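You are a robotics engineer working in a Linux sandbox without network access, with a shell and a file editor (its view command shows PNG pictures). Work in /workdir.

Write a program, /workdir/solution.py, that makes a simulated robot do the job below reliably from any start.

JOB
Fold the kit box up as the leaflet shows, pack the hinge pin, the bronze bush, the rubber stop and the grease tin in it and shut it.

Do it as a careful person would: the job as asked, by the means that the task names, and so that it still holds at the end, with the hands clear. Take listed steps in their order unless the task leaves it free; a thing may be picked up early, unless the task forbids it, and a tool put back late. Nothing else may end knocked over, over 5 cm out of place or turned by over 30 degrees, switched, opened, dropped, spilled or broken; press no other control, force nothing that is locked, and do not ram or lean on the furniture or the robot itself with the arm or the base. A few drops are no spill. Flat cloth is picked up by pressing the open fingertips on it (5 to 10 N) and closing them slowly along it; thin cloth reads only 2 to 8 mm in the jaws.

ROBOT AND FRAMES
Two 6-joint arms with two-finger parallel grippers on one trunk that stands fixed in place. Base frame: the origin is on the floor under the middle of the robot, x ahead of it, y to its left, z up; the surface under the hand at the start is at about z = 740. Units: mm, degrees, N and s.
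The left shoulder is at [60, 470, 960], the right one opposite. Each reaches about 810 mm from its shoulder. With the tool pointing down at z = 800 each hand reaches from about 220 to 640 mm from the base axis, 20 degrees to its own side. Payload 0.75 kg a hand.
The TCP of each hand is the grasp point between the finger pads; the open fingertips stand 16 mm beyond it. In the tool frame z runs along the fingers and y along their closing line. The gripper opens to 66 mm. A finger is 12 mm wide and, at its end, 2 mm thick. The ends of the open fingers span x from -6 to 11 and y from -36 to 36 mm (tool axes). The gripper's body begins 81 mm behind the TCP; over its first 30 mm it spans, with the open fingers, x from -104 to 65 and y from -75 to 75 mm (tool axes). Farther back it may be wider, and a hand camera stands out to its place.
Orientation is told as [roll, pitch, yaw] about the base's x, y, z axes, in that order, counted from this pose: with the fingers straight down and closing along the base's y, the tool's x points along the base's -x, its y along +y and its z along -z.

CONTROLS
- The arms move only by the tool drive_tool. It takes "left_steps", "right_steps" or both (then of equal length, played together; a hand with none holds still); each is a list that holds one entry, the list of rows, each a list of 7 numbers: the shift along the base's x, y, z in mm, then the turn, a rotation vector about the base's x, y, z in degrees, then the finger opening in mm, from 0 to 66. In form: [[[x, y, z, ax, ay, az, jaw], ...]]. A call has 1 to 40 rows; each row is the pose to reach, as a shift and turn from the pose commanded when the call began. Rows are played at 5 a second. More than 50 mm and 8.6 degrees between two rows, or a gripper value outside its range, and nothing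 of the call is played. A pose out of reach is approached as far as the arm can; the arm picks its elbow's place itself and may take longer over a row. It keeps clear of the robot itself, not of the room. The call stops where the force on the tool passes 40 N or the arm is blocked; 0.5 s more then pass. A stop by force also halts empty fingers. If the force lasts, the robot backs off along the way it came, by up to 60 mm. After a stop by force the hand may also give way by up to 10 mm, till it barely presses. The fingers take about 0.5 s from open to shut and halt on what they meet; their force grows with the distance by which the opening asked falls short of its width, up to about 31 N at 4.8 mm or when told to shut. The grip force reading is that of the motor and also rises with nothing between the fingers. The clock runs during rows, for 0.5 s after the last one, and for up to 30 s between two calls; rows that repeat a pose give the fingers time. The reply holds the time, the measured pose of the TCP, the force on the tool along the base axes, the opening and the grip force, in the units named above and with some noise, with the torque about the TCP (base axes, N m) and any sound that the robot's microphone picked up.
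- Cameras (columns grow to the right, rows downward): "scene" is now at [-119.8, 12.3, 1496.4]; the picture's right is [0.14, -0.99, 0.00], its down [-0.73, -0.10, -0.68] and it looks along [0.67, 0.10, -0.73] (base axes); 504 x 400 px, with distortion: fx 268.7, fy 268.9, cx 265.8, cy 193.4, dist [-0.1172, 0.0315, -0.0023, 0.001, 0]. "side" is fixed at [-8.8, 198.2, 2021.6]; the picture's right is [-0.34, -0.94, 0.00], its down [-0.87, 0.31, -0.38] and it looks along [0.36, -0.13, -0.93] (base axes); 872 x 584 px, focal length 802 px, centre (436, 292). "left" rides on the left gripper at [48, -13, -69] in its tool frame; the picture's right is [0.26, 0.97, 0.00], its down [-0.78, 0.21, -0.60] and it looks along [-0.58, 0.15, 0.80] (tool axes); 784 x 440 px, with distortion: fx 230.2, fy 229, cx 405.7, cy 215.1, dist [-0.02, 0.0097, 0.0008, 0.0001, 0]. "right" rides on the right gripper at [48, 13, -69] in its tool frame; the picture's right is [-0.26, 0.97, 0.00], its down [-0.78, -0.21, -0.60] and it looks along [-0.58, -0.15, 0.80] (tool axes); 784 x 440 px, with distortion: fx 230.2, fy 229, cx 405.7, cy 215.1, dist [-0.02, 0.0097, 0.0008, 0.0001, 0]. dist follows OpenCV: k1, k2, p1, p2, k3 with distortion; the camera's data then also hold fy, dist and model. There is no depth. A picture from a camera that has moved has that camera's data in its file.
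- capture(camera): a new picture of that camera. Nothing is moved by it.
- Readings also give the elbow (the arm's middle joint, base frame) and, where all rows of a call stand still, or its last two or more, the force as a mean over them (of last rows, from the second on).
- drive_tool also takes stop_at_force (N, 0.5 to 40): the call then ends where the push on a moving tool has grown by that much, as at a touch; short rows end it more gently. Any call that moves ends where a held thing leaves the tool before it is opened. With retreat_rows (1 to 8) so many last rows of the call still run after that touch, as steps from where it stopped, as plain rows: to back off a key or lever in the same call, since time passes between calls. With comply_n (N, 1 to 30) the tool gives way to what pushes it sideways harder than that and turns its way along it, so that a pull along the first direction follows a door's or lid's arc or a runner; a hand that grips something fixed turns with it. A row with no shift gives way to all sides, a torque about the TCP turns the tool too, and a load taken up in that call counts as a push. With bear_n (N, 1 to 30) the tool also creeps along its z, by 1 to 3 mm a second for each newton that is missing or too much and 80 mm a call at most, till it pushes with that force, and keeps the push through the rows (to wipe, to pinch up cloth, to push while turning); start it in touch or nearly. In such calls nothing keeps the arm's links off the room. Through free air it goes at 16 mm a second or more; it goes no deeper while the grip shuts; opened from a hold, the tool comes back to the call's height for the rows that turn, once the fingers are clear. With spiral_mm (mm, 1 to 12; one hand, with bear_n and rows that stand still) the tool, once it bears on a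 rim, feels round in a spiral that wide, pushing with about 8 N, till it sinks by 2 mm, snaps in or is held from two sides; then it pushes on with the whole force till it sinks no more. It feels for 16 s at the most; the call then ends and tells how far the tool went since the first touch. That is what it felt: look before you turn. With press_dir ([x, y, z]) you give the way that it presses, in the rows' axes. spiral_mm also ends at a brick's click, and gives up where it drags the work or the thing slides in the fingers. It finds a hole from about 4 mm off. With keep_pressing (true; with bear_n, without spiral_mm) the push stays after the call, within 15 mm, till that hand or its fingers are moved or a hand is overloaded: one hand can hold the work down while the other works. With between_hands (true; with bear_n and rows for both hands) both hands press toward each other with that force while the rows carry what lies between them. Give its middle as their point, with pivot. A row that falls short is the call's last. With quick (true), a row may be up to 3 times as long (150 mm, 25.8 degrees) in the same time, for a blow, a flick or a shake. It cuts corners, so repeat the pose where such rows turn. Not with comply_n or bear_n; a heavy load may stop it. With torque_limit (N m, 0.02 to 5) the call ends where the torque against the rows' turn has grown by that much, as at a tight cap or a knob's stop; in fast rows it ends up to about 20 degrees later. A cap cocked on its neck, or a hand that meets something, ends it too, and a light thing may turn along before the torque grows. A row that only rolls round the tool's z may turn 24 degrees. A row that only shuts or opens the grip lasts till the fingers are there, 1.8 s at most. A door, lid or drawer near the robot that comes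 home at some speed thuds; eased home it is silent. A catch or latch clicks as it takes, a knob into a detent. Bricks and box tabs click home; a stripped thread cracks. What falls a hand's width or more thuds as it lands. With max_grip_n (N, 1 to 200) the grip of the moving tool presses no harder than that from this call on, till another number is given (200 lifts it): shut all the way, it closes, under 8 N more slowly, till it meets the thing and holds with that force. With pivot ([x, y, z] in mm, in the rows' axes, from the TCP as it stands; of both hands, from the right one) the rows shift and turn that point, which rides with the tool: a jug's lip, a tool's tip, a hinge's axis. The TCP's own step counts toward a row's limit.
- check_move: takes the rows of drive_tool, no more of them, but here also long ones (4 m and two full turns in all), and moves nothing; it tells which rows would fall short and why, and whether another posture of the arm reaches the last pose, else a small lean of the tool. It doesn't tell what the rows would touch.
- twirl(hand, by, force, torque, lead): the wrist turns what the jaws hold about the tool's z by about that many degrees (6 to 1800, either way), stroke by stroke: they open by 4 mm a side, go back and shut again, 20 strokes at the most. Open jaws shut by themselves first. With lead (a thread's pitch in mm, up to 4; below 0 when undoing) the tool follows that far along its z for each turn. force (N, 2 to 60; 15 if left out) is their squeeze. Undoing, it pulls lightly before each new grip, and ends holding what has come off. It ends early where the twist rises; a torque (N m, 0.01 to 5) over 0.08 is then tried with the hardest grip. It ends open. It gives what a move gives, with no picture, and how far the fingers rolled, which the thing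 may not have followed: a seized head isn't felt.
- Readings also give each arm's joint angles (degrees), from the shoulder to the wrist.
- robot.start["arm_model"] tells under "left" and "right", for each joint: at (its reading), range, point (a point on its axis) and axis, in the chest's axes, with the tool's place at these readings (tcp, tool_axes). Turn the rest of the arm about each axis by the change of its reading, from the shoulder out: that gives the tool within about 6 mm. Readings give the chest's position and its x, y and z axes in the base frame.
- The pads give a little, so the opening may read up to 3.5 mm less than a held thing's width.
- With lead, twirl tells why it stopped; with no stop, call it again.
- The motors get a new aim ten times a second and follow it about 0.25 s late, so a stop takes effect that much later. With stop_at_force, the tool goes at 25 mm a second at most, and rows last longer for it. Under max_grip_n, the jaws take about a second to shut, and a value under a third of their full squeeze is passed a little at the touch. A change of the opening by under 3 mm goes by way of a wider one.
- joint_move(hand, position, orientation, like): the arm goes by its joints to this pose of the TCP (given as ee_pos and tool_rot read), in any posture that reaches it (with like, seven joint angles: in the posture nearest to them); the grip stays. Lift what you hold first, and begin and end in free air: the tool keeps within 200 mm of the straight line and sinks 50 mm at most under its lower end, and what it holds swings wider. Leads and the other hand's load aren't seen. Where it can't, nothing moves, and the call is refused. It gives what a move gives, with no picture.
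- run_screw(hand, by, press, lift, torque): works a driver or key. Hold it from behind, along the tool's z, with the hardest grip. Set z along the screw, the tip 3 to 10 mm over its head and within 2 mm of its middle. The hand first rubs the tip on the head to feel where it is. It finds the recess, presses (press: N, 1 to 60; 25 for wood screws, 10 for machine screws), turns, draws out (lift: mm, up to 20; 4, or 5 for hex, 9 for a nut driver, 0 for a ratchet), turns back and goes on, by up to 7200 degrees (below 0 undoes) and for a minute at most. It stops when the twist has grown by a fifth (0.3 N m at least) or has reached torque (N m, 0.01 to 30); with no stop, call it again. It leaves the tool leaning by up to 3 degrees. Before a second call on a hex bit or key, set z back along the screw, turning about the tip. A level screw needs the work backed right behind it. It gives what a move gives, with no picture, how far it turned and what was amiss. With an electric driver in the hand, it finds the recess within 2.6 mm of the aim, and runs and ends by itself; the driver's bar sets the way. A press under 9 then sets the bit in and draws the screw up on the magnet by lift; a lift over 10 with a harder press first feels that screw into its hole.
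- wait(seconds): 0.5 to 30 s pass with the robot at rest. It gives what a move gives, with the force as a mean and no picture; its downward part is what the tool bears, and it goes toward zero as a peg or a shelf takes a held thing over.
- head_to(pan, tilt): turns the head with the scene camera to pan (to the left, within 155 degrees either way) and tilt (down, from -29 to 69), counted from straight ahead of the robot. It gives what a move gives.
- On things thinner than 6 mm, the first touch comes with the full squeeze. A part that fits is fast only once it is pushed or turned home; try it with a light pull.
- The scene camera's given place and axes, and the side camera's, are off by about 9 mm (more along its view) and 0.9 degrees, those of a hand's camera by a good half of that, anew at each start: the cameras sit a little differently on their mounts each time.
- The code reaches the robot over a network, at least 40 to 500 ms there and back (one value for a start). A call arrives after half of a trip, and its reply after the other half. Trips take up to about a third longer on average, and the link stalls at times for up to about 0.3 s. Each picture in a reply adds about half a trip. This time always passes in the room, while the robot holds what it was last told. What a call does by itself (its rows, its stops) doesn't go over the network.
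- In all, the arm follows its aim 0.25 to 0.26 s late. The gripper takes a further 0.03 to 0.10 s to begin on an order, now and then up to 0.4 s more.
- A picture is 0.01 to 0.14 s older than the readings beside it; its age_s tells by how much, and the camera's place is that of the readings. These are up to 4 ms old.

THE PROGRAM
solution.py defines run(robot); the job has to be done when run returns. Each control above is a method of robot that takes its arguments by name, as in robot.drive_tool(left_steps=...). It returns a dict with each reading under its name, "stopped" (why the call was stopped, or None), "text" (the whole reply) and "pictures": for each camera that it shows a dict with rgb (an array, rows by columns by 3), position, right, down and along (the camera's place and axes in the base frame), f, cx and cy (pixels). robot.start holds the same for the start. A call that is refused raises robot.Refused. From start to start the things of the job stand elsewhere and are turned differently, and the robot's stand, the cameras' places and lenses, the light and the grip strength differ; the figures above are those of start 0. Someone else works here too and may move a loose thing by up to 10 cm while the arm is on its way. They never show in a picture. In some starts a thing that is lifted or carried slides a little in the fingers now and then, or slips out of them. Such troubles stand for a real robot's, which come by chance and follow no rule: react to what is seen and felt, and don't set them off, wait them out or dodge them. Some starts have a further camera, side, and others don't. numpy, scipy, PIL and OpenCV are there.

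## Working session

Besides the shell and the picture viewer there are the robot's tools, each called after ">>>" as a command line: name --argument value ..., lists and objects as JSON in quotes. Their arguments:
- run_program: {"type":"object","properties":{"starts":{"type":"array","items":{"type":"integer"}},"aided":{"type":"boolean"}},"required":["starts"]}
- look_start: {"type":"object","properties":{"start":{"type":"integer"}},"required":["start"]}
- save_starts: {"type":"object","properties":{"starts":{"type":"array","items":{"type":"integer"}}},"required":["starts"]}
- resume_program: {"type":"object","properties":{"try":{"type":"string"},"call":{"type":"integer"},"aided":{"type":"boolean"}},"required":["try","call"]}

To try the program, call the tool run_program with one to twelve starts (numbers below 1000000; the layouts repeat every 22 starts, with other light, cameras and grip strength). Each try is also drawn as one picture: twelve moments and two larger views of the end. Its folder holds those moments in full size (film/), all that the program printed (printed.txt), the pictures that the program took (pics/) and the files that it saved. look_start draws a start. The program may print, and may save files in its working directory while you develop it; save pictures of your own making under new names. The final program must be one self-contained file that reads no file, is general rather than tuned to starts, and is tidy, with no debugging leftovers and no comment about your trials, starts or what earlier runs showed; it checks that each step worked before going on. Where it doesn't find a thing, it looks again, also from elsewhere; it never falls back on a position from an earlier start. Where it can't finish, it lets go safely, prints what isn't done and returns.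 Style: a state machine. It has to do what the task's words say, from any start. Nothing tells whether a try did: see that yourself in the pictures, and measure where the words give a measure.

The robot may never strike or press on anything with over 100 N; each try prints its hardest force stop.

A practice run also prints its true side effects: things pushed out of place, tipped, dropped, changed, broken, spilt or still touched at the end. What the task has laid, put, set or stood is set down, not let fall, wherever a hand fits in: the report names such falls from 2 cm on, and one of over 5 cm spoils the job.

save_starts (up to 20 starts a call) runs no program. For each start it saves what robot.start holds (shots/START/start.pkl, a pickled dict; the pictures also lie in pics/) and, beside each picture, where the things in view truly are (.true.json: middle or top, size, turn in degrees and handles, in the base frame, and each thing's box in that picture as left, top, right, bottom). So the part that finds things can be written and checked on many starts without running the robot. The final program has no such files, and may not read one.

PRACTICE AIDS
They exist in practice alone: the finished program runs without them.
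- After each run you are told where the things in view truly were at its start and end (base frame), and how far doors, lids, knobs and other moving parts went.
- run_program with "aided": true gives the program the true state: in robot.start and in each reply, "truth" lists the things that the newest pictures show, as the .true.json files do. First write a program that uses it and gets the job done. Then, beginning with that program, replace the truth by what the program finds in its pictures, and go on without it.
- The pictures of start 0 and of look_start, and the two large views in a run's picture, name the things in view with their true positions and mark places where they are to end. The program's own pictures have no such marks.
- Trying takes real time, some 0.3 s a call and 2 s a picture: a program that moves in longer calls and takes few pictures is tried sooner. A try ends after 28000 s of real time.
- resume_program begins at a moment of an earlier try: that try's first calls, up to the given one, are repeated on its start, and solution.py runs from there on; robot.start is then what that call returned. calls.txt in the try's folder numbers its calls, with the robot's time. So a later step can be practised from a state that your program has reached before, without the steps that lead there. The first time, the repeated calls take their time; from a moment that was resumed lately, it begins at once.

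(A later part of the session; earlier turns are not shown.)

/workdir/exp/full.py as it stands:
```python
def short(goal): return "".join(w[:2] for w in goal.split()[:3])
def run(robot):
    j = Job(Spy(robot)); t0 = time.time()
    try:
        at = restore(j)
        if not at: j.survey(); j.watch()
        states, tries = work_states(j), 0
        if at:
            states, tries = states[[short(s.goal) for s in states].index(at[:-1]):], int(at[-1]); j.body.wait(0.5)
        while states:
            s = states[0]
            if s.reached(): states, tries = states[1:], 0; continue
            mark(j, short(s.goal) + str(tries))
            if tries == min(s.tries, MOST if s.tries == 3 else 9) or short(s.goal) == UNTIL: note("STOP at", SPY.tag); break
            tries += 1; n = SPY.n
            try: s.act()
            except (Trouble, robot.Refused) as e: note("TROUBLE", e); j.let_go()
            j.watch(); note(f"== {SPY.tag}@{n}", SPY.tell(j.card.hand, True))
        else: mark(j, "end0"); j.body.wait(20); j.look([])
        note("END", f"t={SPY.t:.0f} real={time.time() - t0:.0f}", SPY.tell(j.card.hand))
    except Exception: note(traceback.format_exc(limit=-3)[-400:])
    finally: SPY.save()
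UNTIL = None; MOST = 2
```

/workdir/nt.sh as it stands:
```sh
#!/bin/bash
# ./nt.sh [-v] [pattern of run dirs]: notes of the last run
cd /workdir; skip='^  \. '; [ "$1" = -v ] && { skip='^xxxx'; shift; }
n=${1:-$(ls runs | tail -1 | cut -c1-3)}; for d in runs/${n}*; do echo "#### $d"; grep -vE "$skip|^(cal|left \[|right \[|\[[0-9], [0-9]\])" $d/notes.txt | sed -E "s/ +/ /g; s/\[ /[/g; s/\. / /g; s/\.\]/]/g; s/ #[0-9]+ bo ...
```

>>> run_program --starts '[22,24,27,29,33,36,38,43]' --aided true

```text
start 22: the program ran to its end; ended at 77 s after 38 calls; force stops 0; side effects: none; picture: runs/051_start22/film.png
truly, at the start (base frame, mm): kit box middle [475.0, -29.0, 741.0], turned -8.0 degrees; hinge pin middle [400.0, -307.0, 750.0], turned 39.0 degrees; kit box inside top [476.0, -27.0, 743.0], turned -8.0 degrees; bronze bush middle [646.0, -242.0, 750.0], turned 161.0 degrees; rubber stop middle [330.0, 223.0, 750.0], turned 170.0 degrees; grease tin middle [393.0, 342.0, 750.0], turned 23.0 degrees; kit box left back ear middle [374.0, 86.0, 741.0], turned to 0.0 degrees (shut 90.0, open 0.0); kit box left lid wing middle [397.0, 183.0, 741.0], turned to 0.0 degrees (shut 90.0, open 0.0); kit box left side middle [360.0, -14.0, 741.0], turned to 0.0 degrees (shut 90.0, open 0.0); kit box back wall middle [489.0, 71.0, 741.0], turned to -0.0 degrees (shut 90.0, open 0.0); kit box left front ear middle [347.0, -115.0, 741.0], turned to -0.0 degrees (shut 90.0, open 0.0); kit box lid middle [502.0, 166.0, 741.0], turned to 0.0 degrees (shut 90.0, open 0.0); kit box lid flap middle [514.0, 257.0, 741.0], turned to 0.0 degrees (shut 90.0, open 0.0); kit box front wall middle [462.0, -130.0, 741.0], turned to -0.0 degrees (shut 90.0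, open 0.0); kit box wall top middle [458.0, -157.0, 741.0], turned to -0.0 degrees (shut 90.0, open 0.0); kit box inner wall middle [454.0, -184.0, 741.0], turned to -0.0 degrees (shut 90.0, open 0.0)
truly, at the end (base frame, mm): kit box middle [475.0, -29.0, 741.0], turned -8.0 degrees; hinge pin middle [400.0, -307.0, 750.0], turned 39.0 degrees; kit box inside top [476.0, -27.0, 743.0], turned -8.0 degrees; bronze bush middle [646.0, -242.0, 750.0], turned 161.0 degrees; rubber stop middle [330.0, 223.0, 750.0], turned 170.0 degrees; grease tin middle [393.0, 342.0, 750.0], turned 23.0 degrees; kit box lid flap middle [514.0, 257.0, 741.0], turned to 0.0 degrees (shut 90.0, open 0.0); kit box left lid wing middle [397.0, 183.0, 741.0], turned to 0.0 degrees (shut 90.0, open 0.0); kit box inner wall middle [454.0, -184.0, 741.0], turned to -0.0 degrees (shut 90.0, open 0.0); kit box wall top middle [458.0, -157.0, 741.0], turned to -0.0 degrees (shut 90.0, open 0.0)
truly, parts that move: kit box left back ear turns from 90 (shut) to 0 (open) degrees: 0 at the start, 0 to 0 on the way, 0 at the end; kit box left lid wing turns from 90 (shut) to 0 (open) degrees: 0 at the start, 0 to 0 on the way, 0 at the end; kit box left side turns from 90 (shut) to 0 (open) degrees: 0 at the start, 0 to 0 on the way, 0 at the end; kit box back wall turns from 90 (shut) to 0 (open) degrees: -0 at the start, -0 to -0 on the way, -0 at the end; kit box left front ear turns from 90 (shut) to 0 (open) degrees: -0 at the start, -0 to -0 on the way, -0 at the end; kit box lid turns from 90 (shut) to 0 (open) degrees: 0 at the start, 0 to 0 on the way, 0 at the end; kit box lid flap turns from 90 (shut) to 0 (open) degrees: 0 at the start, 0 to 0 on the way, 0 at the end; kit box front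 wall turns from 90 (shut) to 0 (open) degrees: -0 at the start, -0 to -0 on the way, -0 at the end

start 24: the program ran to its end; ended at 78 s after 38 calls; force stops 0; side effects: none; picture: runs/051_start24/film.png
truly, at the start (base frame, mm): kit box middle [383.0, -41.0, 741.0], turned 164.0 degrees; hinge pin middle [456.0, -492.0, 750.0], turned 55.0 degrees; kit box inside top [383.0, -43.0, 743.0], turned 164.0 degrees; bronze bush middle [521.0, -273.0, 750.0], turned -136.0 degrees; rubber stop middle [490.0, 270.0, 750.0], turned 56.0 degrees; grease tin middle [381.0, 247.0, 750.0], turned 94.0 degrees; kit box right front ear middle [299.0, 89.0, 741.0], turned to -0.0 degrees (shut 90.0, open 0.0); kit box inner wall middle [426.0, 109.0, 741.0], turned to -0.0 degrees (shut 90.0, open 0.0); kit box wall top middle [418.0, 83.0, 741.0], turned to -0.0 degrees (shut 90.0, open 0.0); kit box front wall middle [411.0, 56.0, 741.0], turned to -0.0 degrees (shut 90.0, open 0.0); kit box left lid wing middle [430.0, -263.0, 741.0], turned to 0.0 degrees (shut 90.0, open 0.0); kit box lid middle [329.0, -231.0, 741.0], turned to -0.0 degrees (shut 90.0, open 0.0); kit box right side middle [271.0, -10.0, 741.0], turned to -0.0 degrees (shut 90.0, open 0.0); kit box left back ear middle [467.0, -170.0, 741.0], turned to 0.0 degrees (shut 90.0, open 0.0); kit box back wall middle [355.0, -139.0, 741.0], turned to -0.0 degrees (shut 90.0, open 0.0); kit box lid flap middle [304.0, -319.0, 741.0], turned to 0.0 degrees (shut 90.0, open 0.0)
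truly, at the end (base frame, mm): kit box middle [383.0, -41.0, 741.0], turned 164.0 degrees; hinge pin middle [456.0, -492.0, 750.0], turned 55.0 degrees; kit box inside top [383.0, -43.0, 743.0], turned 164.0 degrees; bronze bush middle [521.0, -273.0, 750.0], turned -136.0 degrees; rubber stop middle [490.0, 270.0, 750.0], turned 56.0 degrees; grease tin middle [381.0, 247.0, 750.0], turned 94.0 degrees; kit box lid flap middle [304.0, -319.0, 741.0], turned to 0.0 degrees (shut 90.0, open 0.0); kit box left lid wing middle [430.0, -263.0, 741.0], turned to 0.0 degrees (shut 90.0, open 0.0); kit box lid middle [329.0, -231.0, 741.0], turned to -0.0 degrees (shut 90.0, open 0.0); kit box right lid wing middle [227.0, -205.0, 741.0], turned to 0.0 degrees (shut 90.0, open 0.0); kit box back wall middle [355.0, -139.0, 741.0], turned to -0.0 degrees (shut 90.0, open 0.0); kit box left back ear middle [467.0, -170.0, 741.0], turned to 0.0 degrees (shut 90.0, open 0.0)
truly, parts that move: kit box right front ear turns from 90 (shut) to 0 (open) degrees: -0 at the start, -0 to -0 on the way, -0 at the end; kit box inner wall turns from 90 (shut) to 0 (open) degrees: -0 at the start, -0 to -0 on the way, -0 at the end; kit box wall top turns from 90 (shut) to 0 (open) degrees: -0 at the start, -0 to -0 on the way, -0 at the end; kit box front wall turns from 90 (shut) to 0 (open) degrees: -0 at the start, -0 to -0 on the way, -0 at the end; kit box left lid wing turns from 90 (shut) to 0 (open) degrees: 0 at the start, 0 to 0 on the way, 0 at the end; kit box lid turns from 90 (shut) to 0 (open) degrees: -0 at the start, -0 to -0 on the way, -0 at the end; kit box right side turns from 90 (shut) to 0 (open) degrees: -0 at the start, -0 to -0 on the way, -0 at the end;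 kit box left back ear turns from 90 (shut) to 0 (open) degrees: 0 at the start, 0 to 0 on the way, 0 at the end

start 27: the program ran to its end; ended at 78 s after 38 calls; force stops 0; side effects: none; picture: runs/051_start27/film.png
truly, at the start (base frame, mm): kit box middle [471.0, 140.0, 741.0], turned 151.0 degrees; hinge pin middle [665.0, -189.0, 750.0], turned -141.0 degrees; kit box inside top [470.0, 139.0, 743.0], turned 151.0 degrees; bronze bush middle [455.0, -319.0, 750.0], turned -58.0 degrees; rubber stop middle [632.0, 499.0, 750.0], turned -55.0 degrees; grease tin middle [446.0, 457.0, 750.0], turned -84.0 degrees; kit box lid middle [376.0, -33.0, 741.0], turned to -0.0 degrees (shut 90.0, open 0.0); kit box lid flap middle [333.0, -113.0, 741.0], turned to 0.0 degrees (shut 90.0, open 0.0); kit box right lid wing middle [282.0, 15.0, 741.0], turned to 0.0 degrees (shut 90.0, open 0.0); kit box back wall middle [422.0, 51.0, 741.0], turned to -0.0 degrees (shut 90.0, open 0.0); kit box left lid wing middle [468.0, -86.0, 741.0], turned to 0.0 degrees (shut 90.0, open 0.0); kit box right back ear middle [321.0, 107.0, 741.0], turned to 0.0 degrees (shut 90.0, open 0.0); kit box left back ear middle [524.0, -4.0, 741.0], turned to 0.0 degrees (shut 90.0, open 0.0); kit box right front ear middle [418.0, 286.0, 741.0], turned to -0.0 degrees (shut 90.0, open 0.0); kit box right side middle [369.0, 196.0, 741.0], turned to 0.0 degrees (shut 90.0, open 0.0); kit box left side middle [573.0, 85.0, 741.0], turned to 0.0 degrees (shut 90.0, open 0.0)
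truly, at the end (base frame, mm): kit box middle [471.0, 140.0, 741.0], turned 151.0 degrees; hinge pin middle [665.0, -189.0, 750.0], turned -141.0 degrees; kit box inside top [470.0, 139.0, 743.0], turned 151.0 degrees; bronze bush middle [455.0, -319.0, 750.0], turned -58.0 degrees; rubber stop middle [632.0, 499.0, 750.0], turned -55.0 degrees; grease tin middle [446.0, 457.0, 750.0], turned -84.0 degrees; kit box right front ear middle [418.0, 286.0, 741.0], turned to -0.0 degrees (shut 90.0, open 0.0); kit box right side middle [369.0, 196.0, 741.0], turned to 0.0 degrees (shut 90.0, open 0.0); kit box inner wall middle [545.0, 278.0, 741.0], turned to -0.0 degrees (shut 90.0, open 0.0); kit box wall top middle [532.0, 254.0, 741.0], turned to -0.0 degrees (shut 90.0, open 0.0); kit box front wall middle [519.0, 229.0, 741.0], turned to -0.0 degrees (shut 90.0, open 0.0)
truly, parts that move: kit box lid turns from 90 (shut) to 0 (open) degrees: -0 at the start, -0 to -0 on the way, -0 at the end; kit box lid flap turns from 90 (shut) to 0 (open) degrees: 0 at the start, 0 to 0 on the way, 0 at the end; kit box right lid wing turns from 90 (shut) to 0 (open) degrees: 0 at the start, 0 to 0 on the way, 0 at the end; kit box back wall turns from 90 (shut) to 0 (open) degrees: -0 at the start, -0 to -0 on the way, -0 at the end; kit box left lid wing turns from 90 (shut) to 0 (open) degrees: 0 at the start, 0 to 0 on the way, 0 at the end; kit box right back ear turns from 90 (shut) to 0 (open) degrees: 0 at the start, 0 to 0 on the way, 0 at the end; kit box left back ear turns from 90 (shut) to 0 (open) degrees: 0 at the start, 0 to 0 on the way, 0 at the end; kit box right front ear turns from 90 (shut) to 0 (open) degrees: -0 at the start, -0 to -0 on the way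, -0 at the end

start 29: the program ran to its end; ended at 82 s after 38 calls; force stops 0; side effects: none; picture: runs/051_start29/film.png
truly, at the start (base frame, mm): kit box middle [432.0, -84.0, 741.0], turned -1.0 degrees; hinge pin middle [478.0, -336.0, 750.0], turned 81.0 degrees; kit box inside top [432.0, -82.0, 743.0], turned -1.0 degrees; bronze bush middle [441.0, -486.0, 750.0], turned -165.0 degrees; rubber stop middle [397.0, 404.0, 750.0], turned -94.0 degrees; grease tin middle [635.0, 325.0, 750.0], turned -130.0 degrees; kit box left front ear middle [315.0, -185.0, 741.0], turned to -0.0 degrees (shut 90.0, open 0.0); kit box front wall middle [431.0, -185.0, 741.0], turned to -0.0 degrees (shut 90.0, open 0.0); kit box wall top middle [431.0, -213.0, 741.0], turned to -0.0 degrees (shut 90.0, open 0.0); kit box inner wall middle [430.0, -240.0, 741.0], turned to -0.0 degrees (shut 90.0, open 0.0); kit box left side middle [316.0, -83.0, 741.0], turned to 0.0 degrees (shut 90.0, open 0.0); kit box left lid wing middle [329.0, 118.0, 741.0], turned to 0.0 degrees (shut 90.0, open 0.0); kit box right front ear middle [547.0, -188.0, 741.0], turned to -0.0 degrees (shut 90.0, open 0.0); kit box right side middle [548.0, -85.0, 741.0], turned to 0.0 degrees (shut 90.0, open 0.0); kit box left back ear middle [317.0, 18.0, 741.0], turned to 0.0 degrees (shut 90.0, open 0.0); kit box back wall middle [433.0, 17.0, 741.0], turned to -0.0 degrees (shut 90.0, open 0.0)
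truly, at the end (base frame, mm): kit box middle [432.0, -84.0, 741.0], turned -1.0 degrees; hinge pin middle [478.0, -336.0, 750.0], turned 81.0 degrees; kit box inside top [432.0, -82.0, 743.0], turned -1.0 degrees; bronze bush middle [441.0, -486.0, 750.0], turned -165.0 degrees; rubber stop middle [397.0, 404.0, 750.0], turned -94.0 degrees; grease tin middle [635.0, 325.0, 750.0], turned -130.0 degrees; kit box inner wall middle [430.0, -240.0, 741.0], turned to -0.0 degrees (shut 90.0, open 0.0); kit box wall top middle [431.0, -213.0, 741.0], turned to -0.0 degrees (shut 90.0, open 0.0); kit box left front ear middle [315.0, -185.0, 741.0], turned to -0.0 degrees (shut 90.0, open 0.0); kit box lid flap middle [436.0, 205.0, 741.0], turned to 0.0 degrees (shut 90.0, open 0.0); kit box front wall middle [431.0, -185.0, 741.0], turned to -0.0 degrees (shut 90.0, open 0.0)
truly, parts that move: kit box left front ear turns from 90 (shut) to 0 (open) degrees: -0 at the start, -0 to -0 on the way, -0 at the end; kit box front wall turns from 90 (shut) to 0 (open) degrees: -0 at the start, -0 to -0 on the way, -0 at the end; kit box wall top turns from 90 (shut) to 0 (open) degrees: -0 at the start, -0 to -0 on the way, -0 at the end; kit box inner wall turns from 90 (shut) to 0 (open) degrees: -0 at the start, -0 to -0 on the way, -0 at the end; kit box left side turns from 90 (shut) to 0 (open) degrees: 0 at the start, 0 to 0 on the way, 0 at the end; kit box left lid wing turns from 90 (shut) to 0 (open) degrees: 0 at the start, 0 to 0 on the way, 0 at the end; kit box right front ear turns from 90 (shut) to 0 (open) degrees: -0 at the start, -0 to -0 on the way, -0 at the end; kit box right side turns from 90 (shut) to 0 (open) degrees: 0 at the start, 0 to 0 on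 the way, 0 at the end

start 33: the program ran to its end; ended at 76 s after 38 calls; force stops 0; side effects: none; picture: runs/051_start33/film.png
truly, at the start (base frame, mm): kit box middle [471.0, -76.0, 741.0], turned 11.0 degrees; hinge pin middle [377.0, -385.0, 750.0], turned 117.0 degrees; kit box inside top [471.0, -74.0, 743.0], turned 11.0 degrees; bronze bush middle [337.0, -296.0, 750.0], turned -167.0 degrees; rubber stop middle [612.0, 424.0, 750.0], turned 125.0 degrees; grease tin middle [353.0, 341.0, 750.0], turned 152.0 degrees; kit box left side middle [357.0, -99.0, 741.0], turned to 0.0 degrees (shut 90.0, open 0.0); kit box left front ear middle [378.0, -199.0, 741.0], turned to -0.0 degrees (shut 90.0, open 0.0); kit box left lid wing middle [328.0, 100.0, 741.0], turned to 0.0 degrees (shut 90.0, open 0.0); kit box lid middle [432.0, 118.0, 741.0], turned to 0.0 degrees (shut 90.0, open 0.0); kit box lid flap middle [414.0, 207.0, 741.0], turned to 0.0 degrees (shut 90.0, open 0.0); kit box left back ear middle [338.0, 0.0, 741.0], turned to 0.0 degrees (shut 90.0, open 0.0); kit box front wall middle [491.0, -175.0, 741.0], turned to -0.0 degrees (shut 90.0, open 0.0); kit box wall top middle [497.0, -202.0, 741.0], turned to -0.0 degrees (shut 90.0, open 0.0); kit box back wall middle [451.0, 24.0, 741.0], turned to -0.0 degrees (shut 90.0, open 0.0); kit box inner wall middle [502.0, -229.0, 741.0], turned to 0.0 degrees (shut 90.0, open 0.0)
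truly, at the end (base frame, mm): kit box middle [471.0, -76.0, 741.0], turned 11.0 degrees; hinge pin middle [377.0, -385.0, 750.0], turned 117.0 degrees; kit box inside top [471.0, -74.0, 743.0], turned 11.0 degrees; bronze bush middle [337.0, -296.0, 750.0], turned -167.0 degrees; rubber stop middle [612.0, 424.0, 750.0], turned 125.0 degrees; grease tin middle [353.0, 341.0, 750.0], turned 152.0 degrees; kit box left front ear middle [378.0, -199.0, 741.0], turned to -0.0 degrees (shut 90.0, open 0.0); kit box lid flap middle [414.0, 207.0, 741.0], turned to 0.0 degrees (shut 90.0, open 0.0); kit box inner wall middle [502.0, -229.0, 741.0], turned to 0.0 degrees (shut 90.0, open 0.0); kit box wall top middle [497.0, -202.0, 741.0], turned to -0.0 degrees (shut 90.0, open 0.0); kit box front wall middle [491.0, -175.0, 741.0], turned to -0.0 degrees (shut 90.0, open 0.0)
truly, parts that move: kit box left side turns from 90 (shut) to 0 (open) degrees: 0 at the start, 0 to 0 on the way, 0 at the end; kit box left front ear turns from 90 (shut) to 0 (open) degrees: -0 at the start, -0 to -0 on the way, -0 at the end; kit box left lid wing turns from 90 (shut) to 0 (open) degrees: 0 at the start, 0 to 0 on the way, 0 at the end; kit box lid turns from 90 (shut) to 0 (open) degrees: 0 at the start, 0 to 0 on the way, 0 at the end; kit box lid flap turns from 90 (shut) to 0 (open) degrees: 0 at the start, 0 to 0 on the way, 0 at the end; kit box left back ear turns from 90 (shut) to 0 (open) degrees: 0 at the start, 0 to 0 on the way, 0 at the end; kit box front wall turns from 90 (shut) to 0 (open) degrees: -0 at the start, -0 to -0 on the way, -0 at the end; kit box wall top turns from 90 (shut) to 0 (open) degrees: -0 at the start, -0 to -0 on the way, -0 at the end

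start 36: the program ran to its end; ended at 81 s after 38 calls; force stops 0; side effects: none; picture: runs/051_start36/film.png
truly, at the start (base frame, mm): kit box middle [472.0, -21.0, 741.0], turned 18.0 degrees; hinge pin middle [554.0, -426.0, 750.0], turned 171.0 degrees; kit box inside top [472.0, -20.0, 743.0], turned 18.0 degrees; bronze bush middle [596.0, -300.0, 750.0], turned -120.0 degrees; rubber stop middle [516.0, 381.0, 750.0], turned 170.0 degrees; grease tin middle [666.0, 254.0, 750.0], turned 144.0 degrees; kit box lid middle [411.0, 166.0, 741.0], turned to 0.0 degrees (shut 90.0, open 0.0); kit box lid flap middle [382.0, 253.0, 741.0], turned to 0.0 degrees (shut 90.0, open 0.0); kit box left lid wing middle [309.0, 136.0, 741.0], turned to 0.0 degrees (shut 90.0, open 0.0); kit box back wall middle [441.0, 75.0, 741.0], turned to -0.0 degrees (shut 90.0, open 0.0); kit box right lid wing middle [510.0, 202.0, 741.0], turned to 0.0 degrees (shut 90.0, open 0.0); kit box left front ear middle [394.0, -155.0, 741.0], turned to -0.0 degrees (shut 90.0, open 0.0); kit box left side middle [362.0, -58.0, 741.0], turned to 0.0 degrees (shut 90.0, open 0.0); kit box left back ear middle [331.0, 38.0, 741.0], turned to 0.0 degrees (shut 90.0, open 0.0); kit box right back ear middle [551.0, 111.0, 741.0], turned to 0.0 degrees (shut 90.0, open 0.0); kit box front wall middle [504.0, -117.0, 741.0], turned to -0.0 degrees (shut 90.0, open 0.0)
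truly, at the end (base frame, mm): kit box middle [472.0, -21.0, 741.0], turned 18.0 degrees; hinge pin middle [554.0, -426.0, 750.0], turned 171.0 degrees; kit box inside top [472.0, -20.0, 743.0], turned 18.0 degrees; bronze bush middle [596.0, -300.0, 750.0], turned -120.0 degrees; rubber stop middle [516.0, 381.0, 750.0], turned 170.0 degrees; grease tin middle [666.0, 254.0, 750.0], turned 144.0 degrees; kit box lid flap middle [382.0, 253.0, 741.0], turned to 0.0 degrees (shut 90.0, open 0.0); kit box lid middle [411.0, 166.0, 741.0], turned to 0.0 degrees (shut 90.0, open 0.0); kit box left front ear middle [394.0, -155.0, 741.0], turned to -0.0 degrees (shut 90.0, open 0.0); kit box right lid wing middle [510.0, 202.0, 741.0], turned to 0.0 degrees (shut 90.0, open 0.0); kit box left lid wing middle [309.0, 136.0, 741.0], turned to 0.0 degrees (shut 90.0, open 0.0)
truly, parts that move: kit box lid turns from 90 (shut) to 0 (open) degrees: 0 at the start, 0 to 0 on the way, 0 at the end; kit box lid flap turns from 90 (shut) to 0 (open) degrees: 0 at the start, 0 to 0 on the way, 0 at the end; kit box left lid wing turns from 90 (shut) to 0 (open) degrees: 0 at the start, 0 to 0 on the way, 0 at the end; kit box back wall turns from 90 (shut) to 0 (open) degrees: -0 at the start, -0 to -0 on the way, -0 at the end; kit box right lid wing turns from 90 (shut) to 0 (open) degrees: 0 at the start, 0 to 0 on the way, 0 at the end; kit box left front ear turns from 90 (shut) to 0 (open) degrees: -0 at the start, -0 to -0 on the way, -0 at the end; kit box left side turns from 90 (shut) to 0 (open) degrees: 0 at the start, 0 to 0 on the way, 0 at the end; kit box left back ear turns from 90 (shut) to 0 (open) degrees: 0 at the start, 0 to 0 on the way, 0 at the end

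start 38: the program ran to its end; ended at 87 s after 38 calls; force stops 0; side effects: none; picture: runs/051_start38/film.png
truly, at the start (base frame, mm): kit box middle [433.0, 60.0, 741.0], turned 33.0 degrees; hinge pin middle [381.0, -380.0, 750.0], turned -134.0 degrees; kit box inside top [432.0, 62.0, 743.0], turned 33.0 degrees; bronze bush middle [405.0, -274.0, 750.0], turned -77.0 degrees; rubber stop middle [564.0, 366.0, 750.0], turned -166.0 degrees; grease tin middle [372.0, 421.0, 750.0], turned 127.0 degrees; kit box right lid wing middle [415.0, 286.0, 741.0], turned to 0.0 degrees (shut 90.0, open 0.0); kit box right back ear middle [477.0, 207.0, 741.0], turned to 0.0 degrees (shut 90.0, open 0.0); kit box lid middle [327.0, 226.0, 741.0], turned to -0.0 degrees (shut 90.0, open 0.0); kit box back wall middle [379.0, 145.0, 741.0], turned to -0.0 degrees (shut 90.0, open 0.0); kit box lid flap middle [278.0, 304.0, 741.0], turned to 0.0 degrees (shut 90.0, open 0.0); kit box left front ear middle [390.0, -89.0, 741.0], turned to -0.0 degrees (shut 90.0, open 0.0); kit box right side middle [531.0, 123.0, 741.0], turned to 0.0 degrees (shut 90.0, open 0.0); kit box left lid wing middle [236.0, 172.0, 741.0], turned to 0.0 degrees (shut 90.0, open 0.0); kit box left side middle [335.0, -2.0, 741.0], turned to 0.0 degrees (shut 90.0, open 0.0); kit box left back ear middle [281.0, 83.0, 741.0], turned to 0.0 degrees (shut 90.0, open 0.0)
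truly, at the end (base frame, mm): kit box middle [433.0, 60.0, 741.0], turned 33.0 degrees; hinge pin middle [381.0, -380.0, 750.0], turned -134.0 degrees; kit box inside top [432.0, 62.0, 743.0], turned 33.0 degrees; bronze bush middle [405.0, -274.0, 750.0], turned -77.0 degrees; rubber stop middle [564.0, 366.0, 750.0], turned -166.0 degrees; grease tin middle [372.0, 421.0, 750.0], turned 127.0 degrees; kit box lid flap middle [278.0, 304.0, 741.0], turned to 0.0 degrees (shut 90.0, open 0.0); kit box right lid wing middle [415.0, 286.0, 741.0], turned to 0.0 degrees (shut 90.0, open 0.0); kit box lid middle [327.0, 226.0, 741.0], turned to -0.0 degrees (shut 90.0, open 0.0); kit box left lid wing middle [236.0, 172.0, 741.0], turned to 0.0 degrees (shut 90.0, open 0.0); kit box right back ear middle [477.0, 207.0, 741.0], turned to 0.0 degrees (shut 90.0, open 0.0); kit box back wall middle [379.0, 145.0, 741.0], turned to -0.0 degrees (shut 90.0, open 0.0)
truly, parts that move: kit box right lid wing turns from 90 (shut) to 0 (open) degrees: 0 at the start, 0 to 0 on the way, 0 at the end; kit box right back ear turns from 90 (shut) to 0 (open) degrees: 0 at the start, 0 to 0 on the way, 0 at the end; kit box lid turns from 90 (shut) to 0 (open) degrees: -0 at the start, -0 to -0 on the way, -0 at the end; kit box back wall turns from 90 (shut) to 0 (open) degrees: -0 at the start, -0 to -0 on the way, -0 at the end; kit box lid flap turns from 90 (shut) to 0 (open) degrees: 0 at the start, 0 to 0 on the way, 0 at the end; kit box left front ear turns from 90 (shut) to 0 (open) degrees: -0 at the start, -0 to -0 on the way, -0 at the end; kit box right side turns from 90 (shut) to 0 (open) degrees: 0 at the start, 0 to 0 on the way, 0 at the end; kit box left lid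 wing turns from 90 (shut) to 0 (open) degrees: 0 at the start, 0 to 0 on the way, 0 at the end

start 43: the program ran to its end; ended at 76 s after 38 calls; force stops 0; side effects: none; picture: runs/051_start43/film.png
truly, at the start (base frame, mm): kit box middle [458.0, -141.0, 741.0], turned -2.0 degrees; hinge pin middle [474.0, -462.0, 750.0], turned -102.0 degrees; kit box inside top [458.0, -140.0, 743.0], turned -2.0 degrees; bronze bush middle [336.0, -355.0, 750.0], turned -35.0 degrees; rubber stop middle [322.0, 239.0, 750.0], turned 115.0 degrees; grease tin middle [585.0, 230.0, 750.0], turned -144.0 degrees; kit box left lid wing middle [358.0, 62.0, 741.0], turned to 0.0 degrees (shut 90.0, open 0.0); kit box left front ear middle [339.0, -240.0, 741.0], turned to -0.0 degrees (shut 90.0, open 0.0); kit box left back ear middle [345.0, -37.0, 741.0], turned to 0.0 degrees (shut 90.0, open 0.0); kit box front wall middle [455.0, -243.0, 741.0], turned to -0.0 degrees (shut 90.0, open 0.0); kit box wall top middle [454.0, -271.0, 741.0], turned to -0.0 degrees (shut 90.0, open 0.0); kit box lid middle [464.0, 56.0, 741.0], turned to 0.0 degrees (shut 90.0, open 0.0); kit box inner wall middle [453.0, -298.0, 741.0], turned to -0.0 degrees (shut 90.0, open 0.0); kit box left side middle [342.0, -138.0, 741.0], turned to 0.0 degrees (shut 90.0, open 0.0); kit box lid flap middle [466.0, 147.0, 741.0], turned to 0.0 degrees (shut 90.0, open 0.0); kit box back wall middle [461.0, -40.0, 741.0], turned to -0.0 degrees (shut 90.0, open 0.0)
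truly, at the end (base frame, mm): kit box middle [458.0, -141.0, 741.0], turned -2.0 degrees; hinge pin middle [474.0, -462.0, 750.0], turned -102.0 degrees; kit box inside top [458.0, -140.0, 743.0], turned -2.0 degrees; bronze bush middle [336.0, -355.0, 750.0], turned -35.0 degrees; rubber stop middle [322.0, 239.0, 750.0], turned 115.0 degrees; grease tin middle [585.0, 230.0, 750.0], turned -144.0 degrees; kit box inner wall middle [453.0, -298.0, 741.0], turned to -0.0 degrees (shut 90.0, open 0.0); kit box left front ear middle [339.0, -240.0, 741.0], turned to -0.0 degrees (shut 90.0, open 0.0); kit box wall top middle [454.0, -271.0, 741.0], turned to -0.0 degrees (shut 90.0, open 0.0); kit box front wall middle [455.0, -243.0, 741.0], turned to -0.0 degrees (shut 90.0, open 0.0); kit box left side middle [342.0, -138.0, 741.0], turned to 0.0 degrees (shut 90.0, open 0.0); kit box right front ear middle [571.0, -247.0, 741.0], turned to -0.0 degrees (shut 90.0, open 0.0)
truly, parts that move: kit box left lid wing turns from 90 (shut) to 0 (open) degrees: 0 at the start, 0 to 0 on the way, 0 at the end; kit box left front ear turns from 90 (shut) to 0 (open) degrees: -0 at the start, -0 to -0 on the way, -0 at the end; kit box left back ear turns from 90 (shut) to 0 (open) degrees: 0 at the start, 0 to 0 on the way, 0 at the end; kit box front wall turns from 90 (shut) to 0 (open) degrees: -0 at the start, -0 to -0 on the way, -0 at the end; kit box wall top turns from 90 (shut) to 0 (open) degrees: -0 at the start, -0 to -0 on the way, -0 at the end; kit box lid turns from 90 (shut) to 0 (open) degrees: 0 at the start, 0 to 0 on the way, 0 at the end; kit box inner wall turns from 90 (shut) to 0 (open) degrees: -0 at the start, -0 to -0 on the way, -0 at the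 end; kit box left side turns from 90 (shut) to 0 (open) degrees: 0 at the start, 0 to 0 on the way, 0 at the end
```

```bash
cd /workdir && ./nt.sh 051_start22 | tail -40; ls; wc -l src/*.py exp/dev.py exp/full.py
```

```text
#### runs/051_start22
Traceback (most recent call last):
 File "solution.py", line 1958, in run
 if not at: j.survey(); j.watch()
 ~~~~~~~^^
TypeError: Job.watch() missing 1 required positional argument: 'expected'

__pycache__
bak
build.sh
exp
lib.py
nt.sh
pics
runs
shots
solution.py
src
start0
sub.py
vw.py
    59 src/00_head.py
   258 src/10_arm.py
   178 src/20_card.py
    48 src/22_parts.py
    66 src/25_room.py
   209 src/30_sight.py
   122 src/32_track.py
    83 src/33_find.py
   135 src/35_moves.py
   559 src/40_job.py
    87 src/50_states.py
   148 exp/dev.py
    23 exp/full.py
  1975 total
```

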